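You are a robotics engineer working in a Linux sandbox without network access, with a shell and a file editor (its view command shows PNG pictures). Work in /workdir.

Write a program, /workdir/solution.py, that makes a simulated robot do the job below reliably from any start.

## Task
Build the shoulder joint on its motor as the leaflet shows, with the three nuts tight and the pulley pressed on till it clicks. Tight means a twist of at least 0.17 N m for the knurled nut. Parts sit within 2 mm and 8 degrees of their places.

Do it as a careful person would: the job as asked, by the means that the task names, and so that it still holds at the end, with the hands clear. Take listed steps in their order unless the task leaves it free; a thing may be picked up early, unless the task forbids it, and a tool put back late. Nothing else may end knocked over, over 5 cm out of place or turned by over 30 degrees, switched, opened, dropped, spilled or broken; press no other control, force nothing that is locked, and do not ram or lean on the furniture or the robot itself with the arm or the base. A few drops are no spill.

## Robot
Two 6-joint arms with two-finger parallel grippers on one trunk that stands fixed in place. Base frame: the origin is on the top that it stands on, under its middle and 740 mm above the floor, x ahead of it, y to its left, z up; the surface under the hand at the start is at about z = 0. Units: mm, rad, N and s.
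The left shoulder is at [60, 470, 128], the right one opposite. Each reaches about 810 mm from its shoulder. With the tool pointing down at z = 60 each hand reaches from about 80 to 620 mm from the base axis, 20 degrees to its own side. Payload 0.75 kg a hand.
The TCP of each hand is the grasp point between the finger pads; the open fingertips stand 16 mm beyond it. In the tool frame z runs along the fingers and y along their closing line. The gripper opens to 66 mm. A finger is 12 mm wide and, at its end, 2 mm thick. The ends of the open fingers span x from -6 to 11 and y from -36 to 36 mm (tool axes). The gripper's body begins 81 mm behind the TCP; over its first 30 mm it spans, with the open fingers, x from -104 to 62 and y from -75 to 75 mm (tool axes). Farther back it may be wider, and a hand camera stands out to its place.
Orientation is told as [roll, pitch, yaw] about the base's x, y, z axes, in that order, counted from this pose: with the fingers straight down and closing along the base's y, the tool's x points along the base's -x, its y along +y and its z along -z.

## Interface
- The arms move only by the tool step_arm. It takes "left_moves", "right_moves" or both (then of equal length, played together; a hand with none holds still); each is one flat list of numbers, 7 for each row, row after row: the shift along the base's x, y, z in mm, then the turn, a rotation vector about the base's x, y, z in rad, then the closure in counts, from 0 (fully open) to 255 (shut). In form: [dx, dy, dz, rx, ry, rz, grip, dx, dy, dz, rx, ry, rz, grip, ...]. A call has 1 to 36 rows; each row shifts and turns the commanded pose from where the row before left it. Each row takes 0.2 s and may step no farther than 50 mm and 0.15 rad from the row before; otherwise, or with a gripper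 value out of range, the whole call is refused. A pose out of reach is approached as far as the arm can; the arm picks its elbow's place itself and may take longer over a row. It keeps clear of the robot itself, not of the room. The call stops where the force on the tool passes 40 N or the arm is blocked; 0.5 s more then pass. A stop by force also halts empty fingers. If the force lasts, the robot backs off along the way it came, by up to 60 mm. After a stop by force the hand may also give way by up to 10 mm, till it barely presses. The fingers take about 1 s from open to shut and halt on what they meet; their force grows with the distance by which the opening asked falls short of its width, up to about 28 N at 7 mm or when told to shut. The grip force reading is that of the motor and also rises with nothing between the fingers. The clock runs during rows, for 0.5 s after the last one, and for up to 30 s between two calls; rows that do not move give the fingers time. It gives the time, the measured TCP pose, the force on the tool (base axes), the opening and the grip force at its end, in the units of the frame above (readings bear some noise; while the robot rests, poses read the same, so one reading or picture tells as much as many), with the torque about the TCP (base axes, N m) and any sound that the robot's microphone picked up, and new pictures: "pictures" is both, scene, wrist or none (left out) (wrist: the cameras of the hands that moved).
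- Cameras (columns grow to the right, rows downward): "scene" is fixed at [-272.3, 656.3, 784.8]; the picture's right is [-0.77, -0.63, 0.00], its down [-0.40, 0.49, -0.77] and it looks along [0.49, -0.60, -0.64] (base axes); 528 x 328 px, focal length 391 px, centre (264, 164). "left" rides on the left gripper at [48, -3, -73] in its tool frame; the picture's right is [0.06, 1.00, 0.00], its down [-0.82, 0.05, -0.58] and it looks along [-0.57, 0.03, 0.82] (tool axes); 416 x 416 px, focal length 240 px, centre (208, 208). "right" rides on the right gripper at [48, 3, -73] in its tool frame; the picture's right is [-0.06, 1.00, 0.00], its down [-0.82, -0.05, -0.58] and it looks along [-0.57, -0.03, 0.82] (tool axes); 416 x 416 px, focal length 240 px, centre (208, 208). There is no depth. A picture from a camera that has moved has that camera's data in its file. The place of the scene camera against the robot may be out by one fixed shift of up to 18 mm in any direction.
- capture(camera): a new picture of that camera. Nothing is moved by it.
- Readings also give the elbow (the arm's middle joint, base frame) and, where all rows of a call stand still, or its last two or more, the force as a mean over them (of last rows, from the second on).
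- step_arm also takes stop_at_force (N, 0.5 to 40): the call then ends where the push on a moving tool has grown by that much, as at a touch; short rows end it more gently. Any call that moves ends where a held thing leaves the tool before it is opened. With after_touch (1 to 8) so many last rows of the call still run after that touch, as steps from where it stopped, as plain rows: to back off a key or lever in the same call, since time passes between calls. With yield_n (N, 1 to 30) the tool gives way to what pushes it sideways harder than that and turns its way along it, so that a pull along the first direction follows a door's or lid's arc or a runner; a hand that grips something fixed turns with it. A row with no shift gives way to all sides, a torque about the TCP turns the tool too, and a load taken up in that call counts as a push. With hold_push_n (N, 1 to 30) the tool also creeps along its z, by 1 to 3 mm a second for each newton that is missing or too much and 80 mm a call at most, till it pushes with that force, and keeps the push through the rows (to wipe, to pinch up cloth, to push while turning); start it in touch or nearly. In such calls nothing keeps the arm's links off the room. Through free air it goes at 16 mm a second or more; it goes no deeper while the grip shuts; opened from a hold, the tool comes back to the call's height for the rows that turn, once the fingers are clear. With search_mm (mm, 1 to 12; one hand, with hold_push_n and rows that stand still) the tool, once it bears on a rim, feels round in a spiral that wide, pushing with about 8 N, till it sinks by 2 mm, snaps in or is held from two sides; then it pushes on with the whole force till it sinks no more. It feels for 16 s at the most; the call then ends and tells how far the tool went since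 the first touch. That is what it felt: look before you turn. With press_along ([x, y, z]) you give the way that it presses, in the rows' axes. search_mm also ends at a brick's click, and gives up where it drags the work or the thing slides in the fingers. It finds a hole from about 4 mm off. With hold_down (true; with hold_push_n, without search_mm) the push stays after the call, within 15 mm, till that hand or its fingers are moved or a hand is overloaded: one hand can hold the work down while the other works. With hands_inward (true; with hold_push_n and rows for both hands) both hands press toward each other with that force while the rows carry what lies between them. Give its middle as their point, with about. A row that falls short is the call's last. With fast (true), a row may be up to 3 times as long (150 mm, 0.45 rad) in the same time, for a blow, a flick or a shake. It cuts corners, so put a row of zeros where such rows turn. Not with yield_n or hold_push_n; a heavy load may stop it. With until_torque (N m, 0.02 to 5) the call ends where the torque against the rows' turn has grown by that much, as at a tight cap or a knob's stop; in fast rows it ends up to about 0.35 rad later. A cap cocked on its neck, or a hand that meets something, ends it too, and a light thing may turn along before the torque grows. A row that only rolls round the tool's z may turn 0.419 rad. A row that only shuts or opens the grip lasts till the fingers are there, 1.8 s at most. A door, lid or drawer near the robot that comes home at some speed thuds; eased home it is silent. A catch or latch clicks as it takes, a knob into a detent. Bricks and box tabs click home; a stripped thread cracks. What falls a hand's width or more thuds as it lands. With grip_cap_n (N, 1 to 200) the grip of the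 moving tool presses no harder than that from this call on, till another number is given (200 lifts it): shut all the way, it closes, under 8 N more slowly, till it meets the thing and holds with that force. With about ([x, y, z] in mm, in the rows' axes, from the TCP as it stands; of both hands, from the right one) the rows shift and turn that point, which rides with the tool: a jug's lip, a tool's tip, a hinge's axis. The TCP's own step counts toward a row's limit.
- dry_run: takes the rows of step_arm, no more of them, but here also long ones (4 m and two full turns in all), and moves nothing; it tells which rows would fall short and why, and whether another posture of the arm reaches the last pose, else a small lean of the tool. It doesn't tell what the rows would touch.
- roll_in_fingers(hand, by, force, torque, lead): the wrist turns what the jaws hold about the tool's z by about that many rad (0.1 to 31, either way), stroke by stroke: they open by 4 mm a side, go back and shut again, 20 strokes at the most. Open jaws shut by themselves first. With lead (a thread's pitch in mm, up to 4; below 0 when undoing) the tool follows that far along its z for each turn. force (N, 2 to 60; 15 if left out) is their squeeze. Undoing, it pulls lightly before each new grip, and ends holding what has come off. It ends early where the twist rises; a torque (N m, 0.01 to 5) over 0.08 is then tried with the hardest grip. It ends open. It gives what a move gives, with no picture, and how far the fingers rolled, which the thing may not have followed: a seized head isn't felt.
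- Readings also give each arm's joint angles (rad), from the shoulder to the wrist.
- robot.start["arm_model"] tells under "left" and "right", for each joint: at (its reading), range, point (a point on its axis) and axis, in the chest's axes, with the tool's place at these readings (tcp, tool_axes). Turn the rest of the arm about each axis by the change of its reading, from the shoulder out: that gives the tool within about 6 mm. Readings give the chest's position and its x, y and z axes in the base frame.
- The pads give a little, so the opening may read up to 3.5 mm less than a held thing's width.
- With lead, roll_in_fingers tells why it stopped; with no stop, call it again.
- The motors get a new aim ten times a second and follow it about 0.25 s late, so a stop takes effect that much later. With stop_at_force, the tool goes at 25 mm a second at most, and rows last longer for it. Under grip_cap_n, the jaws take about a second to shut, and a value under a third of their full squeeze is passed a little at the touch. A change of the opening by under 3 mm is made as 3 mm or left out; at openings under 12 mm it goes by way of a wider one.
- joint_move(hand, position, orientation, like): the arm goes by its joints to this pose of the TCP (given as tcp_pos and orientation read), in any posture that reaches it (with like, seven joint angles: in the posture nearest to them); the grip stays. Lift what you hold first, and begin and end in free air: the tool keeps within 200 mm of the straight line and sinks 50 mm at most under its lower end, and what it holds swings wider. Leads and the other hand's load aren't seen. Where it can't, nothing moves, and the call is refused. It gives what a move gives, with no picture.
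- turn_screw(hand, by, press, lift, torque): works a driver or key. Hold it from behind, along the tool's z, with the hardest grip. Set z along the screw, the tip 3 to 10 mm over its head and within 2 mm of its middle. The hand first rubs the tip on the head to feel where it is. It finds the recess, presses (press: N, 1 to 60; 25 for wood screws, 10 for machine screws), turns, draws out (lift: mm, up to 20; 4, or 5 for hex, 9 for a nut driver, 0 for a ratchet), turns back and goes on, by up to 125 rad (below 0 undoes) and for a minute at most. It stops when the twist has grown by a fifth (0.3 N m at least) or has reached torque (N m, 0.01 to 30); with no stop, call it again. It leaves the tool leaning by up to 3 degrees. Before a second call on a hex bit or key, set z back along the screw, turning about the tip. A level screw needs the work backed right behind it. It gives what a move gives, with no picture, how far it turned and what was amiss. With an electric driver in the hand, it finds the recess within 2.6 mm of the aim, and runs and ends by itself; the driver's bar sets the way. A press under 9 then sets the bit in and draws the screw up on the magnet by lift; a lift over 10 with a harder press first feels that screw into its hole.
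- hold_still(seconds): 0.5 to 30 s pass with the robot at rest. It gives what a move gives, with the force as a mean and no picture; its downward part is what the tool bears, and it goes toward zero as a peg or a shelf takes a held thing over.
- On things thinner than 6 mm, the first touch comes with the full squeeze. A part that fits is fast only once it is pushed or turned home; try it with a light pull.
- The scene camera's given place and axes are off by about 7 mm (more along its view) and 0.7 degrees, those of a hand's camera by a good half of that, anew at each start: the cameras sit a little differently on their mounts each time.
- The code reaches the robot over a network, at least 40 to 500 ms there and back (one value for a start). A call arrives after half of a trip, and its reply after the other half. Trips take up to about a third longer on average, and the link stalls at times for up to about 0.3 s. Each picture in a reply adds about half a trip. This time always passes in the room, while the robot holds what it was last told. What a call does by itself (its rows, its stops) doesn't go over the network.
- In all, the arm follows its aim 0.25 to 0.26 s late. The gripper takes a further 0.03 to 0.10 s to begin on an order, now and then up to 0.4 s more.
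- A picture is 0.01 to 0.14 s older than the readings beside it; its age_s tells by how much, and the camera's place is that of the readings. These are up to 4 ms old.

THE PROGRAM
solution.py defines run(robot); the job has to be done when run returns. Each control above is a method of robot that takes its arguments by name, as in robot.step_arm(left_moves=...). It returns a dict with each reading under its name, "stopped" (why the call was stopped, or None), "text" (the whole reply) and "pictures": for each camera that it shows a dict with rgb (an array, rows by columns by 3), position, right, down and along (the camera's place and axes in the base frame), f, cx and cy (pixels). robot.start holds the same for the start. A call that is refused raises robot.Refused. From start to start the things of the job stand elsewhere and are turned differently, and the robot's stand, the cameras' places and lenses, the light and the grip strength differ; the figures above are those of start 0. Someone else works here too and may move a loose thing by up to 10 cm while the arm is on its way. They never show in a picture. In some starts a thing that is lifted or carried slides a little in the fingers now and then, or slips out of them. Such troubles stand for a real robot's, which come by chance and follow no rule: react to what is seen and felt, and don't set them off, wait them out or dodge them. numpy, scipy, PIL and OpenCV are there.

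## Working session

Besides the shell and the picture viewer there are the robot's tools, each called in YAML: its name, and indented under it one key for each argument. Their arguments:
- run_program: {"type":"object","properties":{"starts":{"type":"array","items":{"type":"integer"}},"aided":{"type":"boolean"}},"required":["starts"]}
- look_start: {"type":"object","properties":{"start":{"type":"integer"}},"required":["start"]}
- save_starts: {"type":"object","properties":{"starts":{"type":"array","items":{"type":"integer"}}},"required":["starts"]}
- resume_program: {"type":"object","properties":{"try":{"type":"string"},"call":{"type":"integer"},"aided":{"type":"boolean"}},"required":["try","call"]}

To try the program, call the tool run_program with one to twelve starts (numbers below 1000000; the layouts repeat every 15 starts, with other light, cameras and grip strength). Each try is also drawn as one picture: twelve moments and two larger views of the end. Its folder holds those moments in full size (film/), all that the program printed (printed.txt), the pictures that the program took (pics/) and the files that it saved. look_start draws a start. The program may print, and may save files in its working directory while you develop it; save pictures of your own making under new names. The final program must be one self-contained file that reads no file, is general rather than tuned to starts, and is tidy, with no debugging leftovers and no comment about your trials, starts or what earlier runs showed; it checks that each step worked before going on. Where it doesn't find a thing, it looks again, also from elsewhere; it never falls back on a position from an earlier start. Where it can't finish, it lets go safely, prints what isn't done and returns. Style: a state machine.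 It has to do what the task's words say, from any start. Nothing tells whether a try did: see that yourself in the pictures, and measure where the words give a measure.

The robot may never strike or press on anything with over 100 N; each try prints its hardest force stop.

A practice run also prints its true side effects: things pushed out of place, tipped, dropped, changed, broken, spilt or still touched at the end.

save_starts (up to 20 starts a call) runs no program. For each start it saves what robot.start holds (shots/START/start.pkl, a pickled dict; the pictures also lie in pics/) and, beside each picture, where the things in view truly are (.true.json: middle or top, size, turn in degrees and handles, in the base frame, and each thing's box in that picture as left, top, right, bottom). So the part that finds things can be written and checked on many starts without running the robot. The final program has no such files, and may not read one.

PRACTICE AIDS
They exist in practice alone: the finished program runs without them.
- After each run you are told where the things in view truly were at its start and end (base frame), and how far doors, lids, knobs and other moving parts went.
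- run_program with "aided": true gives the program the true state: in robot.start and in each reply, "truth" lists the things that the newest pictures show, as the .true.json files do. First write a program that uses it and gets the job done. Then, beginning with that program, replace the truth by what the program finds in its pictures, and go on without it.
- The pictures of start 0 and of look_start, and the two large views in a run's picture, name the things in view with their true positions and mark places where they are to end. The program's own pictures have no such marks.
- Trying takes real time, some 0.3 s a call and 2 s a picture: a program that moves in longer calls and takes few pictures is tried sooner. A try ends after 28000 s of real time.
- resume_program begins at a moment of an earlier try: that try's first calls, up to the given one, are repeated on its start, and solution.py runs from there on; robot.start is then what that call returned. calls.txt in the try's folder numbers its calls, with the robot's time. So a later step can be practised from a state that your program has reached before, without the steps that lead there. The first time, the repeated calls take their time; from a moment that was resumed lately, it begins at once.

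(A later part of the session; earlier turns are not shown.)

```bash
cd /workdir/dev; cat src/10_geom.py src/20_vision.py
```

```text
"""Builds the cycloidal shoulder joint on its motor, guided by the two wrist cameras."""
import re

import cv2
import numpy as np
from scipy.spatial.transform import Rotation

PI = np.pi
norm = np.linalg.norm


class Trouble(Exception):
    """A step did not have the effect it should have; remedy is the state that can put it right, if one is known."""

    def __init__(self, what, remedy=None):
        super().__init__(what)
        self.remedy = remedy


# ---------------------------------------------------------------- geometry (mm, rad; poses are 4 x 4)

DOWN = np.diag([-1., 1., -1.])


def rot(v):
    return cv2.Rodrigues(np.array(v, float))[0]


def rotvec(R):
    return Rotation.from_matrix(R).as_rotvec()


def frame(at=(0, 0, 0), R=None):
    T = np.eye(4)
    T[:3, 3] = at
    if R is not None:
        T[:3, :3] = R
    return T


def inv(T):
    return frame(-T[:3, :3].T @ T[:3, 3], T[:3, :3].T)


def app(T, P):
    return np.asarray(P, float) @ T[:3, :3].T + T[:3, 3]


def bump(x):
    return frame(x[:3], rot(x[3:]))


def diff(T):
    return np.r_[T[:3, 3], rotvec(T[:3, :3])]


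def upright(at, yaw=0.):
    return frame(at, rot([0, 0, yaw]))


def hanging(at, heading, pitch=0.):
    """Pose of a tool with its fingers down and its camera looking along the heading."""
    return frame(at, rot([0, 0, heading]) @ rot([0, pitch, 0]) @ DOWN)


def raised(T, dz):
    return frame((0, 0, dz)) @ T


def yaw_of(T):
    return np.arctan2(-T[0, 1], T[1, 1])


def tilt_of(T):
    return np.arccos(min(1., abs(T[2, 2])))


def bearing(v):
    return np.arctan2(v[1], v[0])


def polar(r, angle, z=0.):
    return np.array([r * np.cos(angle), r * np.sin(angle), z])


def wrap(angle, period=2 * PI):
    return (angle + period / 2) % period - period / 2


def gap_xy(a, b):
    return norm(a[:2, 3] - b[:2, 3])


def least_squares(residual, x, rounds=6):
    for _ in range(rounds):
        r = residual(x)
        A = np.array([residual(x + 1e-5 * e) - r for e in np.eye(len(x))]).T / 1e-5
        x = x - np.linalg.lstsq(A, r, rcond=None)[0]
    return x


# ---------------------------------------------------------------- fitting models to the edges in a picture

class Shape:
    """Edges of a thing in its own frame, and upright cylinders that hide what lies behind them."""

    def __init__(self):
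        self.points = np.zeros((0, 3))
        self.along = np.zeros((0, 3))
        self.solids = []
        self.sides = []

    def curve(self, points, along):
        self.points = np.vstack([self.points, points])
        self.along = np.vstack([self.along, along / norm(along, axis=1)[:, None]])
        return self

    def ring(self, r, z, x=0., y=0., start=0., end=2 * PI):
        n = max(3, int((end - start) * round(r + .01) / .8))
        a = start + (np.arange(n) + .5) / n * (end - start)
        return self.curve(np.c_[x + r * np.cos(a), y + r * np.sin(a), z + 0 * a], np.c_[-np.sin(a), np.cos(a), 0 * a])

    def line(self, a, b, n):
        a, b = np.array(a, float), np.array(b, float)
        return self.curve(a + np.linspace(.1, .9, n)[:, None] * (b - a), np.tile(b - a, (n, 1)))

    def solid(self, r, z0, z1, x=0., y=0.):
        self.solids.append((x, y, r, z0, z1))
        return self

    def post(self, r, z0, z1, x=0., y=0.):
        self.sides.append((x, y, r, z0, z1))
        return self.solid(r, z0, z1, x, y)

    def add(self, other, T, edges=True):
        def moved(cylinders):
            return [(*app(T, (x, y, 0))[:2], r, z0 + T[2, 3], z1 + T[2, 3]) for x, y, r, z0, z1 in cylinders]
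        self.solids += moved(other.solids)
        if edges:
            self.sides += moved(other.sides)
            self.curve(app(T, other.points), other.along @ T[:3, :3].T)
        return self

    def hides(self, points, eye, grow=0.):
        if not self.solids:
            return np.zeros(len(points), bool)
        x, y, r, z0, z1 = np.array(self.solids).T
        d = eye - points
        ta = (z0 + .05 - grow - points[:, 2:]) / (d[:, 2:] + 1e-9)
        tb = (z1 - .05 + grow - points[:, 2:]) / (d[:, 2:] + 1e-9)
        lo, hi = np.maximum(np.minimum(ta, tb), 0), np.minimum(np.maximum(ta, tb), 1)
        ox, oy = points[:, :1] - x, points[:, 1:2] - y
        t = np.clip(-(ox * d[:, :1] + oy * d[:, 1:2]) / ((d[:, :2] ** 2).sum(1)[:, None] + 1e-9), lo, hi)
        return ((lo < hi) & (np.hypot(ox + t * d[:, :1], oy + t * d[:, 1:2]) < r - .05 + grow)).any(1)

    def distance(self, points):
        """How near these points come to the cylinders; below 0 if one is inside."""
        x, y, r, z0, z1 = np.array(self.solids).T
        out = np.hypot(points[:, :1] - x, points[:, 1:2] - y) - r
        over = np.maximum(points[:, 2:] - z1, z0 - points[:, 2:])
        return np.maximum(out, over).min()

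    def all_edges(self, eye):
        points, along = [self.points], [self.along]
        for x, y, r, z0, z1 in self.sides:
            d = np.hypot(eye[0] - x, eye[1] - y)
            if d > 1.3 * r:
                z = np.linspace(z0 + .5, z1 - .5, int(round(z1 - z0) * d / norm(eye) / .8) + 1)
                for side in (-1, 1):
                    a = np.arctan2(eye[1] - y, eye[0] - x) + side * np.arccos(r / d)
                    points.append(np.c_[x + r * np.cos(a) + 0 * z, y + r * np.sin(a) + 0 * z, z])
                    along.append(np.tile([0., 0., -side], (len(z), 1)))
        return np.vstack(points), np.vstack(along)


class Fit:
    """A pose found in a picture: how well the edges agree (0 to 1) and how firmly they fix it."""

    def __init__(self, pose, score=0., count=0, firmness=None):
        self.pose, self.score, self.count, self.firmness = pose, score, count, firmness


class Picture:
    def __init__(self, shot, pose):
        self.pose = pose
        self.f = shot['f']
        self.centre = np.array([shot['cx'], shot['cy']]) - .5
        self.image = cv2.GaussianBlur(np.asarray(shot['rgb']).astype(np.float32), (0, 0), .5)
        grey = self.image.mean(2)
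        self.noise = max(.35, 1.5 * np.median(abs(np.diff(grey, axis=1))))
        pale = (np.ptp(self.image, axis=2) < .25 * grey) & (grey > np.percentile(grey, 40))
        self.white = np.median(self.image[pale], axis=0) if pale.any() else np.full(3, grey.mean() + 1)
        self.hidden = np.zeros(grey.shape, np.uint8)
        self.in_front = []

    def project(self, points):
        q = app(inv(self.pose), points)
        return q[..., :2] / np.maximum(q[..., 2:], 1) * self.f + self.centre

    def sample(self, uv):
        uv = uv.astype(np.float32)
        return cv2.remap(self.image, uv[..., 0], uv[..., 1], cv2.INTER_LINEAR, borderMode=cv2.BORDER_REPLICATE)

    def hide(self, points):
        hull = cv2.convexHull(np.round(self.project(points)).astype(np.int32))
        cv2.fillConvexPoly(self.hidden, hull, 1)
        cv2.polylines(self.hidden, [hull], True, 1, 6)

    def shows(self, points):
        uv = self.project(points)
        size = np.array(self.hidden.shape[::-1])
        ij = np.clip(np.round(uv), 0, size - 1).astype(int)
        ok = (uv > 3).all(1) & (uv < size - 4).all(1) & (self.hidden[ij[:, 1], ij[:, 0]] == 0)
        for shape, T in self.in_front:
            ok &= ~shape.hides(app(inv(T), points), app(inv(T), self.pose[:3, 3]), 1.)
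        return ok

    def outline(self, shape, T):
        """The visible edge points of a shape, their pixels and their normals in the picture."""
        eye = app(inv(T), self.pose[:3, 3])
        points, along = shape.all_edges(eye)
        ok = self.shows(app(T, points))
        ok[ok] = ~shape.hides(points[ok], eye)
        points, along = points[ok], along[ok]
        uv = self.project(app(T, points))
        t = self.project(app(T, points + .01 * along)) - uv
        t /= norm(t, axis=1)[:, None] + 1e-12
        return points, uv, np.c_[t[:, 1], -t[:, 0]]

    def nearest_edges(self, uv, normal, reach):
        """How far along each normal the likeliest edge lies, and how clear it is."""
        k = int(np.ceil(4.4 * reach)) + 3
        s = np.arange(-k, k + 1) * .5
        across = uv[:, None] + s[:, None] * normal[:, None]
        side = (normal[:, ::-1] * [-1, 1])[:, None]
        profile = (self.sample(across - side) + self.sample(across) + self.sample(across + side)) / 3
        slope = norm(profile[:, 2:] - profile[:, :-2], axis=2) / 1.73
        a, b, c = slope[:, :-2], slope[:, 1:-1], slope[:, 2:]
        peak = (b >= a) & (b > c)
        offset = np.where(peak, s[2:-2] + .25 * (a - c) / np.minimum(a - 2 * b + c, -1e-6), 0)
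        clear = peak * b ** 2 / (b ** 2 + (5 * self.noise) ** 2)
        best = (clear * b ** .3 * np.exp(-.5 * (offset / reach) ** 2)).argmax(1)
        return offset[np.arange(len(uv)), best], clear[np.arange(len(uv)), best]

    def leverage(self, T, points, normal):
        """Pixels that each edge point moves along its normal for a small change of the pose."""
        seen = inv(self.pose) @ T
        q = app(seen, points)
        g = self.f * np.c_[normal / q[:, 2:], -(normal * q[:, :2]).sum(1) / q[:, 2] ** 2] @ seen[:3, :3]
        return np.c_[g, np.cross(points, g)]

    def fit(self, shape, T, spread, prior=None, reaches=(3, 2, 1.5, 1, 1, .8)):
        """Refines pose T; spread tells how far each of its six parts may stray from the prior."""
        prior = T if prior is None else prior
        hold = np.diag(np.asarray(spread, float) ** -2)
        for reach in reaches:
            points, uv, normal = self.outline(shape, T)
            if len(points) < 12:
                return Fit(T)
            offset, clear = self.nearest_edges(uv, normal, reach)
            A = self.leverage(T, points, normal)
            strayed, x = diff(inv(prior) @ T), np.zeros(6)
            for _ in range(4):
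                weight = clear / (1 + ((offset - A @ x) / (.5 * reach)) ** 2) ** 2
                firmness = A.T @ (A * weight[:, None])
                x = np.linalg.solve(firmness + hold, A.T @ (weight * offset) - hold @ strayed)
            T = T @ bump(x)
        return Fit(T, float((clear * np.exp(-((offset - A @ x) / .85) ** 2)).mean()), len(points), firmness)

    def slide(self, shape, T, reach):
        """Shifts pose T across the picture, by up to reach pixels, to where its outline matches best."""
        points, uv, normal = self.outline(shape, T)
        if len(points) < 12:
            return T
        soft = cv2.GaussianBlur(self.image, (0, 0), .7)
        gx, gy = cv2.Sobel(soft, -1, 1, 0) / 8, cv2.Sobel(soft, -1, 0, 1) / 8
        votes = np.zeros((2 * reach + 1,) * 2, np.float32)
        sector = np.round(np.arctan2(normal[:, 1], normal[:, 0]) / (PI / 8)).astype(int) % 8
        for k in set(sector):
            c, s = float(np.cos(k * PI / 8)), float(np.sin(k * PI / 8))
            edge = np.maximum(norm(gx * c + gy * s, axis=2) - norm(gy * c - gx * s, axis=2), 0)
            edge = (edge / (edge + 4 * self.noise) * (self.hidden == 0)).astype(np.float32)
            edge = np.pad(cv2.GaussianBlur(edge, (0, 0), 1), reach)
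            for u, v in np.round(uv[sector == k]).astype(int):
                votes += edge[v:v + 2 * reach + 1, u:u + 2 * reach + 1]
        v, u = np.unravel_index(votes.argmax(), votes.shape)
        depth = app(inv(self.pose) @ T, points)[:, 2].mean()
        return frame(self.pose[:3, :2] @ [u - reach, v - reach] * depth / self.f) @ T


class Plan:
    """A picture redrawn as seen from straight above, true to scale at one height."""

    def __init__(self, picture, z, middle, half, cell=1.):
        self.z, self.cell = z, cell
        self.corner = np.array(middle[:2]) - half
        steps = np.arange(0, 2 * half, cell)
        x, y = np.meshgrid(self.corner[0] + steps, self.corner[1] + steps)
        points = np.dstack([x, y, z + 0 * x])
        self.image = picture.sample(picture.project(points))
        self.valid = picture.shows(points.reshape(-1, 3)).reshape(x.shape).astype(np.float32)
        gx, gy = cv2.Sobel(self.image, -1, 1, 0) / 8, cv2.Sobel(self.image, -1, 0, 1) / 8
        cos2, sin2 = (gx * gx - gy * gy).sum(2), (2 * gx * gy).sum(2)
        damp = self.valid / (np.hypot(cos2, sin2) + 3 * (2 * picture.noise) ** 2)
        self.cos2, self.sin2 = cos2 * damp, sin2 * damp

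    def offsets(self, reach):
        """The cells round one cell, as complex numbers."""
        steps = np.arange(-int(reach / self.cell) - 1, int(reach / self.cell) + 2) * self.cell
        return steps + 1j * steps[:, None]

    def kernel(self, inner, outer):
        offsets = self.offsets(outer)
        k = np.clip(np.minimum(abs(offsets) - inner, outer - abs(offsets)) / self.cell + .5, 0, 1)
        return k / k.sum(), np.angle(offsets)

    def roundness(self, r):
        """For each cell, how much of a circle of radius r round it is an edge."""
        k, angle = self.kernel(r - self.cell, r + self.cell)
        return cv2.filter2D(self.cos2, -1, k * np.cos(2 * angle)) + cv2.filter2D(self.sin2, -1, k * np.sin(2 * angle))

    def squareness(self, length, width, angle):
        """For each cell, how much of a rectangle round it, lying at this angle, is an edge."""
        offsets = self.offsets(np.hypot(length, width) / 2) * np.exp(-1j * angle)
        beyond_end, beyond_side = abs(offsets.real) - length / 2, abs(offsets.imag) - width / 2
        ends, sides = (abs(beyond_end) < 1) & (beyond_side < -1), (abs(beyond_side) < 1) & (beyond_end < -1)
        facing = self.cos2 * float(np.cos(2 * angle)) + self.sin2 * float(np.sin(2 * angle))
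        return cv2.filter2D(facing, -1, (ends / ends.sum() - sides / sides.sum()) / 2)

    def colour(self, inner, outer):
        return cv2.filter2D(self.image, -1, self.kernel(inner, outer)[0])

    def point(self, cell):
        return np.r_[self.corner + np.array(cell[::-1]) * self.cell, self.z]

    def peaks(self, score, least, apart):
        """The points and cells at which a score peaks, the highest first."""
        size = 2 * int(apart / self.cell) + 1
        rows, cols = np.nonzero((score >= cv2.dilate(score, np.ones((size, size)))) & (score > least))
        return [(self.point(cell), cell) for cell in sorted(zip(rows, cols), key=lambda cell: -score[cell])]
```

```bash
cd /workdir/dev; cat src/30_models.py src/40_arm.py
```

```text
# ---------------------------------------------------------------- the things

PLATE, BOARD = 43.6, 8.     # heights of the motor's plate and of the peg board
STANDING, LYING, FLIPPED = 0., PI / 2, PI
PINS = [polar(35, k * PI / 3) for k in range(6)]
STUDS = [polar(58, k * 2 * PI / 3) for k in range(3)]


def motor_shape():
    """Origin in the middle of the plate's top; the triangle and the shaft's flat face -y."""
    shape = Shape().ring(67.52, -.29)
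    mark = [(0, -46.3, .37), (-5.85, -61.9, .37), (5.85, -61.9, .37)]
    for k in range(3):
        shape.line(mark[k], mark[k - 1], 16)
    for x, y, _ in PINS:
        shape.post(2.9, 0, 20.8, x, y).ring(2.9, 0, x, y).ring(1.75, 21.92, x, y)
    for x, y, _ in STUDS:
        shape.post(2.9, 0, 40.4, x, y).ring(2.9, 0, x, y).ring(2., 41.35, x, y)
    return shape.solid(4.5, 0, 26)


def finger_corners(gap, side, height):
    """The cross-section of a finger, so high above its tip, in the tool frame."""
    inner, outer = side * (gap / 2 + .1 * height), side * (gap / 2 + 1.55 + .457 * height)
    far, near, z = -1.08 - .36 * height, 8.88 + .192 * height, 16 - height
    return np.array([[far, inner, z], [near, inner, z], [near, outer, z], [far, outer, z]])


def finger_shape(gap):
    shape = Shape()
    for side in (-1, 1):
        tip = finger_corners(gap, side, 0)
        shape.line(tip[0], tip[1], 20)
        shape.line(tip[0], finger_corners(gap, side, 42)[0], 50)
        shape.line(tip[2], finger_corners(gap, side, 27)[2], 40)
    return shape


def rim_points(corners, n):
    return np.vstack([np.linspace(a, b, n, endpoint=False) for a, b in zip(corners, np.roll(corners, -1, 0))])


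def tool_points(gap):
    """Points on the outside of the fingers, the hand camera and the gripper's body."""
    fingers = [rim_points(finger_corners(gap, side, h), 5) for side in (-1, 1) for h in (*range(0, 44, 3), 55, 70)]
    camera = [(x, y, -64) for x in (38, 50, 62) for y in (-14, 0, 14)]
    body = [rim_points([(far, -30, z), (far, 30, z), (-35, 82, z), (35, 82, z), (62, 30, z), (62, -30, z), (35, -82, z), (-35, -82, z)], 4)
            for far, z in ((-70, -81), (-110, -108), (-125, -140))]
    return np.vstack(fingers + [camera] + body + [ring[::2] * [.5, .5, 1] for ring in body])


def pole_shape():
    """The post of the head camera, which stands between the arms and leans back."""
    shape = Shape().solid(50, 0, 60).solid(42, 60, 105)
    for z in range(105, 400, 25):
        shape.solid(24, z, z + 25, -.31 * (z - 68))
    return shape


def tube_shape(r, height, bore):
    return Shape().post(r, 0, height).ring(r, 0).ring(r, height).ring(bore, 0).ring(bore, height)


def nut_shape():
    head = Shape().post(12.2, 5.4, 14).ring(12.2, 5.4).ring(12.2, 14).ring(3.2, 14)
    return head.post(6, 0, 5.4).ring(6, 0).ring(6, 5.4).ring(3.2, 0)


def pulley_shape():
    return Shape().ring(19.85, 0).ring(19.8, 14.3).solid(19.85, 0, 1).solid(17.8, 0, 14.3).solid(19.8, 12.8, 14.3)


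def cam_shape(throw):
    """Origin on the bore's axis; the bore's flat and the white mark face -y."""
    flat = np.arccos(2.9 / 4.2)
    shape = Shape().post(9.47, 0, 8.5, throw).ring(9.47, 0, throw).ring(9.47, 8.5, throw)
    for z in (0, 8.5):
        shape.ring(4.2, z, start=flat - PI / 2, end=1.5 * PI - flat)
    shape.line((-3, -2.9, 0), (3, -2.9, 0), 7)
    for side in (-1, 1):
        shape.line((side * 3, -2.9, 8.5), (side * 1.4, -2.9, 8.5), 2)
        shape.line((side * 1.1, -3.6, 8.7), (side * 1.1, -8.7, 8.7), 10)
    return shape


def disc_shape(holes):
    """A valley faces +x; the first of the five holes lies at the given angle."""
    t = np.arange(220) * 2 * PI / 220
    along = 1j * (35 * np.exp(1j * t) - 15 * np.exp(6j * t))
    rim = 35 * np.exp(1j * t) - 2.5 * np.exp(6j * t) + 6.76j * along / abs(along)
    shape = Shape().curve(np.c_[rim.real, rim.imag, 9 + 0 * t], np.c_[along.real, along.imag, 0 * t])
    for k in range(5):
        shape.ring(5.2, 9, *polar(18.05, holes + k * 2 * PI / 5)[:2])
        shape.solid(9, 0, 9, *polar(20.5, (2 * k + 1) * PI / 5)[:2])
    return shape.ring(9.6, 9).solid(25, 0, 9)


def hub_pins():
    """One of the five pins under the hub's flange lies on +x."""
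    shape = Shape().solid(22.9, 20, 24)
    for k in range(5):
        shape.post(2.55, .5, 20, *polar(18, k * 2 * PI / 5)[:2])
    return shape


def hub_shape():
    shape = Shape().post(22.9, 20, 24).ring(22.9, 20).ring(22.9, 24)
    shape.post(10.9, 24, 44).ring(10.9, 24).ring(10.9, 44).solid(10, 44, 45)
    return shape.post(5.87, 45, 53).ring(5.87, 45).ring(5.87, 53).solid(4.87, 53, 54)


def cover_shape():
    """One of the three arms lies on +x."""
    shape = Shape().post(17.9, 5, 17).ring(17.9, 17).ring(17.9, 5).ring(11.3, 17).solid(29.8, 0, 5)
    arm = Shape().ring(3.4, 5, 58).solid(8.9, 0, 5, 58)
    for z in (0, 5):
        arm.ring(8.9, z, 58, 0, -1.3, 1.3).ring(29.8, z, start=.55, end=2 * PI / 3 - .55)
        arm.line((26, 14.07, z), (58, 8.9, z), 25).line((26, -14.07, z), (58, -8.9, z), 25)
    for x in range(32, 56, 5):
        arm.solid(8.8 + (58 - x) * .16, 0, 5, x)
    for k in range(3):
        shape.add(arm, upright((0, 0, 0), k * 2 * PI / 3))
    return shape


class Kind:
    """A kind of part. Its origin is the lowest point of its axis."""

    def __init__(self, name, hand, shape, hues, level, rings, paint, width, bite, rest=0., period=0., throw=0., grips=None):
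        self.name, self.hand, self.shape = name, hand, shape
        self.hues = hues                    # range of its hue in degrees, or None if it is grey
        self.level, self.rings = level, rings   # height and radii of the circles by which it is spotted
        self.paint = paint                  # radii between which its colour shows at that height
        self.width, self.bite = width, bite     # where it is gripped: its width, and the fingertips' height
        self.rest = rest                    # its height where it lies ready
        self.period = period                # the turn after which it is the same again; 0 if it is round
        self.middle = np.array([throw, 0, 0])
        self.grips = grips                  # (heading, x, y) of its good grips, if not all are good
        self.height = max(solid[4] for solid in shape.solids)
        bottom, top = shape.solids[0][3:]
        self.length, self.centre = top - bottom, self.middle + (0, 0, (bottom + top) / 2)   # of its round body

    def resting(self, at, level, yaw, posture):
        """Its pose in this posture on a surface at this level, with its centre over a point."""
        z = level + {STANDING: self.centre[2], LYING: self.width / 2, FLIPPED: self.height - self.centre[2]}[posture]
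        return upright((at[0], at[1], z), yaw) @ frame(R=rot([0, posture, 0])) @ frame(-self.centre)


ORANGE, BLUE = (11, 34), (190, 250)
LOBE_GRIPS = [(side * PI / 2, -2.2, 0) for side in (-1, 1)]
ORANGE_CAM = Kind('orange cam', 'left', cam_shape(2.5), ORANGE, 8.5, [9.5], (6, 8.5), 19, 2.5, period=2 * PI, throw=2.5)
BLUE_CAM = Kind('blue cam', 'left', cam_shape(-2.5), BLUE, 8.5, [9.5], (6, 8.5), 19, 2.5, period=2 * PI, throw=-2.5)
ROLLER = Kind('roller', 'left', tube_shape(6.4, 21, 3.25), (30, 65), 21, [6.4, 3.25], (4, 5.7), 13, 8, rest=BOARD)
SLEEVE = Kind('sleeve', 'left', tube_shape(6.95, 29, 3.3), None, 29, [6.95, 3.3], (4, 6), 14, 15, rest=BOARD)
WASHER = Kind('washer', 'left', tube_shape(13.6, 2.5, 4.4), None, 2.5, [13.6, 4.4], (6, 12), 27, -2.5, rest=16)
NUT = Kind('nut', 'left', nut_shape(), None, 14, [12.2, 3.2], (5, 11), 25, 4)
ORANGE_DISC = Kind('orange disc', 'right', disc_shape(0), ORANGE, 9, [9.6], (11, 13), 57, 3.5, period=2 * PI / 5, grips=LOBE_GRIPS)
BLUE_DISC = Kind('blue disc', 'right', disc_shape(PI / 5), BLUE, 9, [9.6], (11, 13), 57, 3.5, period=2 * PI / 5, grips=LOBE_GRIPS)
HUB = Kind('hub', 'right', hub_shape(), None, 24, [22.9], (13, 21), 22, 28, period=2 * PI / 5)
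COVER = Kind('cover', 'right', cover_shape(), (-15, 12), 17, [17.9, 11.3], (12.5, 16), 36, 8, period=2 * PI / 3)
PULLEY = Kind('pulley', 'right', pulley_shape(), (90, 170), 14.3, [19.8], (0, 17), 40, 3)
KINDS = [ORANGE_CAM, BLUE_CAM, ROLLER, SLEEVE, WASHER, NUT, ORANGE_DISC, BLUE_DISC, HUB, COVER, PULLEY]
TUMBLES = {ROLLER: [LYING], SLEEVE: [LYING], NUT: [LYING, FLIPPED], ORANGE_CAM: [LYING, FLIPPED], BLUE_CAM: [LYING, FLIPPED]}


class Step:
    """A part, its seat on the motor, and how it gets there.

    Its origin first meets something at the height entry, so far aside from the seat's axis.
    It then has to sink to each of the depths in turn, and is let go at the last."""

    def __init__(self, kind, seat, entry, depths, aside=(0, 0), turn=0., lean=0., low_side=0., stir=2.3, twist=0., rounds=7):
        self.kind, self.seat = kind, upright(seat, turn)
        self.entry = np.array([seat[0] + aside[0], seat[1] + aside[1], entry], float)
        self.goals = [np.array([*(seat if k else self.entry)[:2], z], float) for k, z in enumerate(depths)]
        self.lean, self.low_side = lean, low_side   # it starts tilted by so much, low in that direction
        self.stir, self.twist = stir, twist         # where it sticks, it is stirred and twisted by so much,
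        self.rounds = rounds                        # for so many rounds at the most


STEPS = [Step(ORANGE_CAM, (0, 0, 0), 26, (23.3, 18.3, 1), (0, -.6), twist=.04)]
STEPS += [Step(ROLLER, pin, 22, (19.3, 4)) for pin in PINS]
STEPS += [Step(ORANGE_DISC, (2.5, 0, 0), 23.5, (22.3, 16.8, 6.3, 5.5), (-1.3, .75), lean=.1, low_side=-PI / 6, twist=.06),
          Step(WASHER, (0, 0, 9), 26, (23.3, 18.3, 15)),
          Step(BLUE_CAM, (0, 0, 12), 26, (23.3, 18.3, 13), (0, -.6), twist=.04),
          Step(BLUE_DISC, (-2.5, 0, 12), 23.5, (22.3, 16.8, 15), (1.3, -.75), turn=PI, lean=.1, low_side=5 * PI / 6, twist=.06),
          Step(HUB, (0, 0, 3), 21, (18.3, 6.3, 4), (-2, 0), twist=.03)]
STEPS += [Step(SLEEVE, stud, 41.4, (38.7, 26, 6)) for stud in STUDS]
STEPS += [Step(COVER, (0, 0, 29), 48, (44.5, 38.7, 30), twist=.015)]
STEPS += [Step(NUT, stud + (0, 0, 33), 41.4, (39.8,), stir=1.8, rounds=2) for stud in STUDS]
STEPS += [Step(PULLEY, (0, 0, 48), 57, (55.5,), rounds=3)]


# ---------------------------------------------------------------- an arm

JOINTS = [0, 1, 3, 4, 5, 6]
FINE = [1, 3, 4, 5]
TRIM = np.array([[8, 15, 15, 6, 6, 6], [3, 6, 5, 2, 2, 3]]) / 1000
STIFFNESS = np.array([220, 220, 220, 15, 15, 10])     # N m for each rad that a joint lags behind its aim
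REACH = 603.
WALL = -515.    # the right elbow has to stay on this side of the wall


class Arm:
    """Moves one tool to true poses: corrects the joints' zero errors and leads their friction."""

    def __init__(self, robot, hand):
        self.robot, self.hand = robot, hand
        start = robot.start
        model, chest = start['arm_model'][hand], np.round(start['chest position'])
        self.q0 = np.array(model['at'])[JOINTS]
        self.pivots = np.array(model['point'])[JOINTS] + chest
        self.axes = np.array([a / norm(a) for a in np.array(model['axis'])[JOINTS]])
        self.tool0 = frame(model['tcp'] + chest, Rotation.from_matrix(np.transpose(model['tool_axes'])).as_matrix())
        self.shoulder = self.pivots[1]
        self.wrist = app(inv(self.tool0), self.pivots[4])
        self.zero = np.zeros(6)
        self.trim = np.zeros((2, 6))
        self.counts = self.clicks = 0
        self.queue = []
        self.take(start)
        shot = start['pictures'][hand]
        axes = Rotation.from_matrix(np.transpose([shot['right'], shot['down'], shot['along']])).as_matrix()
        self.mount = self.given_mount = inv(self.reading) @ frame(shot['position'], axes)
        self.aim, self.astray = self.reading, True
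        self.motor, self.stock, self.drags = None, [], []

    def chain(self, q):
        """The tool's pose at these joint angles, and its Jacobian."""
        T, pivots, axes = np.eye(4), [], []
        for pivot, axis, angle in zip(self.pivots, self.axes, q - self.q0):
            pivots.append(app(T, pivot))
            axes.append(T[:3, :3] @ axis)
            R = rot(axis * angle)
            T = T @ frame(pivot - R @ pivot, R)
        T, self.elbow = T @ self.tool0, pivots[2]
        return T, np.vstack([np.cross(axes, T[:3, 3] - pivots).T, np.transpose(axes)])

    def solve(self, T, q):
        for _ in range(40):
            now, jacobian = self.chain(q)
            step = np.linalg.solve(jacobian, np.r_[T[:3, 3] - now[:3, 3], rotvec(T[:3, :3] @ now[:3, :3].T)])
            q = q + step * min(1, .25 / (abs(step).max() + 1e-12))
            if abs(step).max() < 1e-4:
                return q
        raise Trouble('a pose is out of reach')

    def take(self, reply):
        def value(name):
            return np.array(reply[f'{self.hand}_{name}'], float)
        self.reply = reply
        self.reading = frame(value('tcp_pos'), Rotation.from_euler('xyz', value('orientation')).as_matrix() @ DOWN)
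        self.q = value('joint angles')[JOINTS]
        if self.q[2] > .3:
            self.q = self.solve(self.reading, self.q)
        self.gap = float(value('finger_gap'))
        self.twist = float(value('ft_torque')[2])
        self.clicks += bool(re.search('heard.*(click|snap)', reply.get('text', '')))

    @property
    def pose(self):
        return self.chain(self.q + self.zero)[0]

    @property
    def roll(self):
        return wrap(yaw_of(self.pose) - self.heading(self.pose[:3, 3]))

    def spare(self, T):
        """How much farther than to pose T the arm could stretch."""
        return REACH - norm(app(T, self.wrist) - self.shoulder)

    def heading(self, at):
        return bearing(np.asarray(at)[:2] - self.shoulder[:2])

    def joints(self, T, q=None):
        """The joint readings at which the tool truly has pose T."""
        if q is None:
            heading = self.heading(T[:3, 3])
            q = np.array([heading * self.axes[0, 2], 0, 1.6, 0, 1.5, wrap(heading - yaw_of(T)) * self.axes[0, 2]])
        return self.solve(T, q + self.zero) - self.zero

    def passable(self, T, q):
        """Joint readings for pose T, leaning the tool where it is too far or the elbow would meet the wall."""
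        axis = polar(.01 if self.spare(T) > 100 else -.01, self.heading(T[:3, 3]) + PI / 2)
        for k in range(60):
            leaning = frame(T[:3, 3], rot(k * axis) @ T[:3, :3])
            if self.spare(leaning) > 0:
                q = self.joints(leaning, q)
                if self.elbow[1] > WALL:
                    return q
        raise Trouble('a pose is out of reach')

    def lead(self, q, way):
        """The aim that takes each joint to q going the given way (1 or -1), or that leaves it there (0)."""
        reach = norm((app(self.chain(q)[0], self.wrist) - self.shoulder)[:2])
        sag = np.array([0, 6.7 - .057 * reach, -10, 0, 0, 0]) / 1000 + self.trim[0]
        friction = np.array([4.5, .7 + .026 * reach, 8.5, 2.7, 3, 4]) / 1000 + self.trim[1]
        return self.chain(q + sag + way * friction)[0]

    def learn(self, goal, way):
        """Corrects the sag and friction by how far the joints fell short in free air."""
        short = .15 * abs(way) * np.clip(goal - self.q, -.006, .006)
        self.trim = np.clip(self.trim + [short, .4 * short * way], -TRIM, TRIM)

    def between(self, A, B, ease):
        """Poses from A to B, swinging round the shoulder and slowing down towards the end."""
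        def split(T):
            v, heading = T[:3, 3] - self.shoulder, self.heading(T[:3, 3])
            lean = rotvec(rot([0, 0, -yaw_of(T)]) @ T[:3, :3] @ DOWN)
            return np.r_[heading, norm(v[:2]), v[2], wrap(yaw_of(T) - heading), lean]
        a, b = split(A), split(B)
        d = b - a
        length = max(norm([d[0] * max(a[1], b[1]), d[1], d[2]]), 280 * norm(np.r_[d[0] + d[3], d[4:]]), 280 * abs(d[3]), 1e-6)
        marks, step = [0.], 1.5 if ease else 20.
        while marks[-1] + 1.3 * step < length:
            marks.append(marks[-1] + step)
            step = min(2.2 * step, 30., max(8., .7 * (length - marks[-1])))
        for mark in marks[::-1]:
            c = b - d * mark / length
            yield frame(self.shoulder + polar(c[1], c[0], c[2]), rot([0, 0, c[0] + c[3]]) @ rot(c[4:]) @ DOWN)

    def play(self, rows, look=False, more=False):
        """Runs rows of six numbers and keeps track of the commanded pose; with more, they wait for the next rows."""
        for row in rows:
            self.aim = frame(self.aim[:3, 3] + row[:3], rot(row[3:]) @ self.aim[:3, :3])
            self.queue.append([*map(float, row), self.counts])
        rows, self.queue = ([], self.queue) if more else (self.queue, [])
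        while rows:
            batch, rows = rows[:36], rows[36:]
            options = {'pictures': 'wrist'} if look and not rows else {}
            self.take(self.robot.step_arm(**{self.hand + '_moves': sum(batch, [])}, **options))
            if self.reply['stopped'] or 'out of reach' in self.reply['text']:
                self.aim, self.astray = self.reading, True
                raise Trouble(f"the {self.hand} arm stopped short ({self.reply['stopped'] or 'out of reach'})")

    def send(self, aims, **options):
        """Commands these poses in turn; shifts are whole tenths of a millimetre, as the robot takes them."""
        rows, at, R = [], self.aim[:3, 3], self.aim[:3, :3]
        for aim in aims:
            turn, R = rotvec(aim[:3, :3] @ R.T), aim[:3, :3]
            n = int(max(norm(aim[:3, 3] - at) / 49, norm(turn) / .145)) + 1
            for left in range(n, 0, -1):
                shift = np.round((aim[:3, 3] - at) / left, 1)
                rows.append(np.r_[shift, turn / n])
                at = at + shift
        self.play(rows, **options)

    def jump(self, T):
        """Goes by the joints to a pose in free air; after that the commanded pose is known again."""
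        at, angles = T[:3, 3].round(1), Rotation.from_matrix(T[:3, :3] @ DOWN).as_euler('xyz').round(3)
        like = np.insert(self.joints(T), 2, 0.).tolist()
        self.take(self.robot.joint_move(hand=self.hand, position=at.tolist(), orientation=angles.tolist(), like=like))
        self.aim, self.queue = frame(at, Rotation.from_euler('xyz', angles).as_matrix() @ DOWN), []
        if norm(self.reading[:3, 3] - at) > 25:
            self.aim = self.reading
            raise Trouble(f'the {self.hand} arm did not get to its place')
        self.astray = False

    def bend(self):
        """Draws the tool in towards the shoulder if the elbow is nearly straight."""
        if self.q[2] < .8:
            self.play([np.r_[polar(-20, self.heading(self.reading[:3, 3])), 0, 0, 0]] * 4)

    def plan(self, poses):
        """The aims for a way through these poses, the joints at its end and the way each last moved."""
        q, last, aims, way = self.q, self.pose, [], np.zeros(6)
        for k, pose in enumerate(poses):
            for T in self.between(last, pose, k == len(poses) - 1):
                new = self.passable(T, q)
                moving = abs(new - q) > 4e-4
                way, q = np.where(moving, np.sign(new - q), way), np.where(moving, new, q)
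                aims.append(self.lead(q, way))
            last = pose
        return aims, q, way

    def reaches(self, *poses):
        try:
            aims = self.plan(poses)[0]
        except Trouble:
            return False
        rows, last = [], self.aim
        for aim in aims[::-(len(aims) // 12 + 1)][::-1]:
            rows += [*(aim[:3, 3] - last[:3, 3]), *rotvec(aim[:3, :3] @ last[:3, :3].T), self.counts]
            last = aim
        return 'short' not in self.robot.dry_run(**{self.hand + '_moves': [float(v) for v in rows]})['text']

    def move(self, *poses, look=False, free=True, **options):
        """Goes through the poses; in free air it learns the friction from where it ends."""
        aims, q, way = self.plan(poses)
        self.send(aims + aims[-1:], look=look, **options)
        if free:
            self.learn(q, way)

    def nudge(self, offsets, **options):
        """Moves single joints by these offsets from where they are, while friction holds the others.

        The shoulder's lift is led one way throughout, so that a press lasts while the wrist moves to and fro."""
        aims, last, way = [], np.zeros(6), np.zeros(6)
        for offset in offsets:
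            way = np.where(offset == last, way, np.sign(offset - last))
            way[1] = np.sign(offset[1])
            aims.append(self.lead(self.q + offset, way))
            last = offset
        self.send(aims + aims[-1:], **options)

    def relax(self):
        """Begins the next move by no longer pressing on whatever the tool touches."""
        self.nudge([np.zeros(6)], more=True)

    def roll_by(self, angle, **options):
        """Turns the last joint alone, counter-clockwise from above."""
        n = int(abs(angle) / .4) + 1
        self.play([np.r_[0, 0, 0, -self.aim[:3, 2] * angle / n]] * n + [np.zeros(6)], **options)

    def push(self, force, point, **options):
        """Presses a point of the tool straight down with about this force."""
        now, jacobian = self.chain(self.q + self.zero)
        lever = jacobian[2] + np.cross(jacobian[3:].T, now[:3, :3] @ point)[:, 2]
        offset = -force * lever / 1000 / STIFFNESS * (abs(lever) > 2)
        self.nudge([offset * share for share in (.25, .5, .7, .85, 1, 1)], **options)

    def miss(self, pose, point=(0, 0, 16)):
        return app(pose, point) - app(self.pose, point)

    def fine_steps(self, point):
        """Joint steps that shift a point of the tool by 1 mm along x, y and z and turn it about z.

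        They use only the shoulder's lift and the wrist, which have the least friction."""
        now, jacobian = self.chain(self.q + self.zero)
        shift = jacobian[:3] + np.cross(jacobian[3:].T, now[:3, :3] @ point).T
        steps = np.zeros((6, 4))
        steps[FINE] = np.linalg.inv(np.vstack([shift, jacobian[5]])[:, FINE])
        return steps

    def settle(self, pose, point, within, turn=1.):
        """Brings a point of the tool to its place, and the tool's turn with it."""
        for patience in np.linspace(1, 1.7, 8):
            miss = np.r_[self.miss(pose, point), rotvec(pose[:3, :3] @ self.pose[:3, :3].T)[2]]
            if max(norm(miss[:2]) / within, abs(miss[2]) / .9, abs(miss[3]) / turn) < patience:
                break
            step = self.fine_steps(point) @ (miss * [1, 1, abs(miss[2]) > .7, abs(miss[3]) > .6 * turn])
            step *= abs(step) > [1, 4e-4, 1, 2e-3 * within, 2e-3 * within, .5 * turn]
            goal = self.q + step
            self.nudge([step])
            self.learn(goal, np.sign(step))

    def grip(self, gap, **options):
        self.counts = float(np.clip((66.5 - gap) / .26, 0, 255))
        self.send([self.aim] * 2, **options)

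    def picture(self, masked=True):
        if self.hand not in self.reply.get('pictures', {}):
            self.send([self.aim], look=True)
        tool = self.pose
        picture = Picture(self.reply['pictures'][self.hand], tool @ self.mount)
        for side in (-1, 1) * masked:
            picture.hide(app(tool, np.vstack([finger_corners(self.gap, side, h) for h in (0, 74)])))
        return picture

    def viewpoint(self, at, distance, roll=0., pitch=0., row=-35.):
        """The tool pose whose camera has this point so far away, so many pixels below its middle."""
        T = hanging((0, 0, 0), self.heading(at) + roll, pitch)
        ray = np.array([0, row / 240, 1])
        return frame(at - app(T @ self.mount, ray / norm(ray) * distance)) @ T
```

```bash
cd /workdir/dev; cat src/50_calib.py src/60_find.py src/70_plan.py
```

```text
# ---------------------------------------------------------------- calibration on the fingers and the motor

def find_mount(arm):
    """Finds where the camera sits from the outline of the fingers at several openings."""
    poses, weights = [], []
    for gap in (16, 40, 66):
        arm.grip(gap, look=True)
        picture, shape = arm.picture(masked=False), finger_shape(arm.gap)
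        fits = []
        for depth in (-5, 0, 5):
            T = picture.slide(shape, frame(picture.pose[:3, 2] * depth) @ arm.pose, 30)
            fits.append(picture.fit(shape, T, (6, 6, 6, .004, .004, .004), arm.pose, (6, 4, 3, 2, 1.5, 1, 1)))
        fit = max(fits, key=lambda f: f.score)
        if fit.score > .4:
            poses.append(inv(fit.pose) @ picture.pose)
            weights.append(fit.firmness)
    return list(zip(poses, weights))


def find_motor(picture, shape, near):
    """Looks for the motor's rim round a point, then fits its pins, studs and triangle."""
    plan = Plan(picture, PLATE, near, 260, 2.)
    score = np.max([plan.roundness(r) for r in (62, 64.7, 67.5, 70.3, 73)], 0)
    best, spread = Fit(None), (20, 20, 20, .08, .08, 1)
    for at, _ in plan.peaks(score, .2, 30)[:2]:
        fits = [picture.fit(shape, upright(at, yaw), spread, reaches=(5, 4, 3, 2, 1.5, 1)) for yaw in np.arange(15) * 2 * PI / 45]
        T = max(fits, key=lambda f: f.score).pose
        fits = [picture.fit(shape, T @ upright((0, 0, 0), k * PI / 3), spread) for k in range(6)]
        best = max(fits + [best], key=lambda f: f.score)
    return best


def root(firmness, floor):
    """Square root of an information matrix, trusted no further than floor."""
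    spread = np.linalg.inv(firmness + 1e-9 * np.eye(6)) + np.diag(np.square(floor))
    return np.linalg.inv(np.linalg.cholesky(spread))


def adjust(arm, mounts, views):
    """Solves for the joints' zero errors, the camera's mount and the motor's pose."""
    mounts = [(T, root(firmness, [.15] * 3 + [.004] * 3)) for T, firmness in mounts]
    views = [(q, seen, root(firmness, [.2] * 3 + [.001] * 3)) for q, seen, firmness in views]
    first = arm.chain(views[0][0])[0] @ arm.mount @ views[0][1]
    spread = np.r_[.015, .015, .015, .05, .05, .05, 5, 5, 5, .008, .008, .008]

    def residual(x):
        mount, motor = arm.given_mount @ bump(x[6:12]), upright((x[12], x[13], PLATE), x[14])
        parts = [x[:12] / spread] + [w @ diff(T @ inv(mount)) for T, w in mounts]
        parts += [w @ diff(inv(arm.chain(q + x[:6])[0] @ mount @ seen) @ motor) for q, seen, w in views]
        return np.concatenate(parts)
    x = least_squares(residual, np.r_[np.zeros(12), first[:2, 3], yaw_of(first)])
    arm.zero, arm.mount = x[:6], arm.given_mount @ bump(x[6:12])
    return upright((x[12], x[13], PLATE), x[14])


def calibrate(arm):
    """Measures the arm's errors, and where the motor is, from several views of the motor."""
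    mounts = find_mount(arm)
    if not mounts:
        raise Trouble(f'the {arm.hand} camera does not show the fingers')
    arm.mount = mounts[-1][0]
    for x, y in ((190, 0), (190, 90), (190, -90), (270, 0)):
        near = np.array([x, y, PLATE])
        arm.move(arm.viewpoint(near, 260, row=-70), look=True)
        picture = arm.picture()
        fit = find_motor(picture, motor_shape(), near)
        if fit.score > .5:
            break
    else:
        raise Trouble('the motor was not found')
    views = [(arm.q, inv(picture.pose) @ fit.pose, fit.firmness)]
    arm.motor, shape = adjust(arm, mounts, views), motor_shape()
    for distance, roll, pitch in ((190, 0, 0), (180, 1.2, 0), (170, 0, -.3), (180, -1.2, 0), (175, 0, .15)):
        view = arm.viewpoint(arm.motor[:3, 3], distance, roll, pitch, -55)
        if arm.spare(view) > 5:
            arm.move(view, look=True)
            picture = arm.picture()
            fit = picture.fit(shape, picture.slide(shape, arm.motor, 25), (8, 8, 8, .03, .03, .05), arm.motor)
            if fit.score > .45:
                views.append((arm.q, inv(picture.pose) @ fit.pose, fit.firmness))
                arm.motor = adjust(arm, mounts, views)
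    if len(views) < 3:
        raise Trouble(f'the {arm.hand} camera got too few clear views of the motor')


# ---------------------------------------------------------------- finding loose parts

def coloured(kind, rgb, white, shaded=False):
    """Which of these colours a part of this kind can have."""
    hue, saturation, value = np.moveaxis(cv2.cvtColor((rgb / white).astype(np.float32), cv2.COLOR_RGB2HSV), -1, 0)
    if kind.hues is None:
        return (saturation < .25) & (shaded | ((value < .7) if kind is SLEEVE else (value > .5)))
    low, high = kind.hues
    return ((hue - low) % 360 < high - low) & (saturation > .3)


def painted_right(picture, kind, pose):
    """Whether the picture shows, on top of a part at this pose, a colour that its kind can have."""
    points = app(pose, [kind.middle + polar(np.mean(kind.paint), k * PI / 12, kind.level) for k in range(24)])
    if pose[2, 2] < .7:
        points = app(pose, kind.centre) + [polar(.3 * min(kind.length, kind.width) if pose[2, 2] > -.7 else 8, k) for k in range(24)]
    points = points[picture.shows(points)]
    return len(points) > 0 and coloured(kind, picture.sample(picture.project(points)[None]), picture.white, True).mean() > .25


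def leeway(kind, pose, turn):
    """How far a fit may stray from a resting pose, in the part's own axes."""
    if abs(pose[2, 2]) < .7:
        return .7, 4, 4, .2, .003, .001
    return 4, 4, .7, .003, .003, turn if kind.period and kind is not HUB else .001


def fit_resting(picture, kind, at, level, posture=STANDING, turns=None):
    """Fits a part that rests with its centre near this point, however it is turned."""
    if turns is None:
        turns = np.arange(0, kind.period, 4 / abs(kind.shape.points[:, :2]).max()) if kind.period and kind is not HUB else [0]
    poses = [kind.resting(at, level, turn, posture) for turn in turns]
    spread = leeway(kind, poses[0], .5)
    T = max((picture.fit(kind.shape, T, spread, reaches=(3, 2, 1.5)) for T in poses), key=lambda fit: fit.score).pose
    return Sighting(kind, picture.fit(kind.shape, T, spread, kind.resting(app(T, kind.centre), level, yaw_of(T), posture), (1.5, 1, .8)), level, posture)


class Sighting:
    """A loose part: its pose, the level of what it rests on, and its posture there."""

    def __init__(self, kind, fit, level, posture=STANDING):
        self.kind, self.pose, self.score, self.level, self.posture = kind, fit.pose, fit.score, level, posture

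    @property
    def at(self):
        return app(self.pose, self.kind.centre)


def spot(picture, kind, near, half, least, level, posture):
    """The parts of one kind that rest in this way within half of a point, as far as this picture shows them."""
    if posture == LYING:
        plan, angles = Plan(picture, level + kind.width / 2, near, half + 30, .8), np.arange(16) * PI / 16
        scores = np.array([plan.squareness(kind.length, kind.width, angle) for angle in angles])
        found = plan.peaks(scores.max(0) * coloured(kind, plan.colour(-1, 4), picture.white), .7 * least, 12)[:8]
        seen = [fit_resting(picture, kind, at, level, posture, angles[scores[:, i, j].argmax()] + np.array([0, PI])) for at, (i, j) in found]
    else:
        plan = Plan(picture, level + kind.level, near, half + 30, .8)
        score = np.mean([plan.roundness(r) for r in kind.rings], 0) * coloured(kind, plan.colour(*kind.paint), picture.white)
        seen = [fit_resting(picture, kind, at, level, posture) for at, _ in plan.peaks(score, .7 * least + .23, 12)[:8]]
    return [item for item in seen if item.score > least]


def spot_fallen(picture, kind, near, half, least, levels):
    return [item for level in levels for posture in [STANDING] + TUMBLES.get(kind, []) for item in spot(picture, kind, near, half, least, level, posture)]


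def take_stock(arm, seen):
    """Adds sightings to the arm's stock; of those at one place, the clearest is kept."""
    seen, arm.stock = sorted(seen + arm.stock, key=lambda item: -item.score), []
    for item in seen:
        if gap_xy(item.pose, arm.motor) > 72 and all(norm((item.at - other.at)[:2]) > 12 for other in arm.stock):
            arm.stock.append(item)


def bare_spot(picture, near, drawback):
    """The middle of the barest patch of the table round a point; drawback tells what else speaks against a place."""
    plan = Plan(picture, 0, near, 170, 2.)
    clutter = cv2.filter2D(np.hypot(plan.cos2, plan.sin2) + .3 * (1 - plan.valid), -1, plan.kernel(-2, 60)[0])
    cells = [(i, j) for i in range(35, 136, 10) for j in range(35, 136, 10)]
    return plan.point(min(cells, key=lambda cell: 1000 * clutter[cell] + drawback(plan.point(cell))))


def pin_turn(picture, hub):
    """The hub's turn at which the picture shows its pins, and by how much that beats any other."""
    pins = hub_pins()
    fits = [picture.fit(pins, upright(hub[:3, 3], turn), (.05, .05, .05, .001, .001, .05), reaches=(1.5, 1, .8))
            for turn in np.arange(24) * HUB.period / 24]
    best = max(fits, key=lambda fit: fit.score)
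    rival = max(fit.score for fit in fits if abs(wrap(yaw_of(fit.pose) - yaw_of(best.pose), HUB.period)) > .17)
    return yaw_of(best.pose), best.score - rival


# ---------------------------------------------------------------- choosing grips and ways

PAD_MIDDLE = 3.9


def in_hand(heading, point, lean=0.):
    """A part's pose in the tool frame, with the fingertips at a point of it and the tool so turned and leaning."""
    return inv(hanging(point, heading, lean) @ frame((-PAD_MIDDLE, 0, -16)))


def twins(kind, pose, step=PI / 18):
    """All the poses in which a part is the same as in this one."""
    return [pose @ upright((0, 0, 0), turn) for turn in np.arange(0, 2 * PI - .01, kind.period or step)]


def awkwardness(arm, T, gap, obstacles):
    """How much speaks against a pose of the tool; 100 or more rules it out."""
    roll = abs(wrap(yaw_of(T) - arm.heading(T[:3, 3])))
    if roll > 2.6 or arm.spare(raised(T, 15)) < 0:
        return np.inf
    outside = tool_points(gap)
    points = app(T, outside)
    room = min(obstacles.distance(points), 5 + (points[:, 2] - .12 * (16 - outside[:, 2])).min())
    pole = pole_shape().distance(points)
    leaflet = (points[:, 0] - .55 * points[:, 2]).max() - 300
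    wrist = app(T, arm.wrist)
    cost = 4 * roll ** 2 + 4 * max(0, 5 - room) ** 2 + .1 * max(0, 30 - pole) ** 2 + .01 * max(0, leaflet) ** 2
    cost += .02 * max(0, 25 - arm.spare(raised(T, 45))) ** 2
    if norm((wrist - arm.shoulder)[:2]) < 230:
        try:
            as_read = arm.chain(arm.joints(raised(T, 8)))[0]
        except Trouble:
            return np.inf
        base = norm((app(as_read, tool_points(66)) - arm.shoulder)[:, :2], axis=1).min()
        cost += 100 * (arm.elbow[1] < WALL) + 4 * roll ** 2 + .5 * max(0, 90 - base) ** 2
    return cost


def rate_grips(arm, kind, takes, holds, puts, obstacles):
    """Ways to bring a part from one of some poses to one of others: (cost, first pose, pose in hand, last pose)."""
    for held in holds:
        there, put = min(((awkwardness(arm, T @ inv(held), kind.width + 4, obstacles), T) for T in puts), key=lambda pair: pair[0])
        for take in takes if there < 220 else []:
            here = awkwardness(arm, take @ inv(held), kind.width + 9, obstacles)
            if here < 100:
                yield here + there + 200 * max(tilt_of(T @ inv(held)) for T in (take, put)), take, held, put


def upright_grips(arm, part, place, leans, obstacles):
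    """Ways to move a standing part to a place; the tool leans only if it has to."""
    kind, options = part.kind, []
    bite = kind.bite if part.level >= kind.rest else max(kind.bite, .5)
    grips = kind.grips or [(turn, *kind.middle[:2]) for turn in np.arange(0, kind.period or .1, PI / 18)]
    for lean in leans:
        if all(option[0] > 14 for option in options):
            holds = [in_hand(turn, (x, y, bite + 5.5 * abs(lean)), lean) for turn, x, y in grips]
            options += rate_grips(arm, kind, twins(kind, part.pose), holds, twins(kind, place), obstacles)
    return options


def righting_grips(arm, part, at, obstacles):
    """Ways to tip a fallen part a quarter turn towards standing: the tool leans one way to take it, the other to put it."""
    kind, body = part.kind, part.pose @ frame(part.kind.centre)
    over, turns = frame(R=rot([PI, 0, 0])), [upright((0, 0, 0), k * PI / 6) for k in range(12)]
    if part.posture == FLIPPED:
        takes, tip, height = [body @ over @ turn for turn in turns], PI / 2, kind.width / 2
    else:
        takes, tip = [body] + [body @ over] * (kind in (ROLLER, SLEEVE)), .2
        height = kind.centre[2] + .08 * kind.width
    puts = [frame(at + (0, 0, height)) @ turn @ frame(R=rot([0, tip, 0])) for turn in turns]
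    holds = [in_hand(turn, (2, 0, -.5), -lean * np.cos(turn)) for turn in (0, PI) for lean in (.7, .8, .9, 1.)]
    return [(cost, part.pose, held @ inv(take) @ part.pose, put @ inv(take) @ part.pose)
            for cost, take, held, put in rate_grips(arm, kind, takes, holds, puts, obstacles)]


def sweep(arm, at):
    """The least and the greatest roll that the hand can take over a point, clear of the pole."""
    pole, points = pole_shape(), tool_points(45)
    blocked = [roll for roll in np.arange(-24, 25) / 10 if pole.distance(app(hanging(at, arm.heading(at) + roll), points)) < 15]
    return max([-2.5] + [roll for roll in blocked if roll < 0]) + .1, min([2.5] + [roll for roll in blocked if roll > 0]) - .1


def route(arm, goal, height):
    """Poses that lead to the goal at no less than this height, well clear of the pole."""
    start = arm.pose
    if gap_xy(start, goal) < 25 and abs(wrap(yaw_of(start) - yaw_of(goal))) < .3:
        return [goal]
    poses = [raised(T, max(0, height - T[2, 3])) for T in (start, goal)]
    pole, points = pole_shape(), tool_points(66)[::2]
    ends = min(pole.distance(app(T, points)) for T in poses)
    if min(pole.distance(app(T, points)) for T in arm.between(*poses, False)) < min(25, ends - 3):
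        at = np.array([200, .3 * arm.shoulder[1], max(T[2, 3] for T in poses)])
        poses.insert(1, hanging(at, arm.heading(at)))
    return poses + [goal]
```

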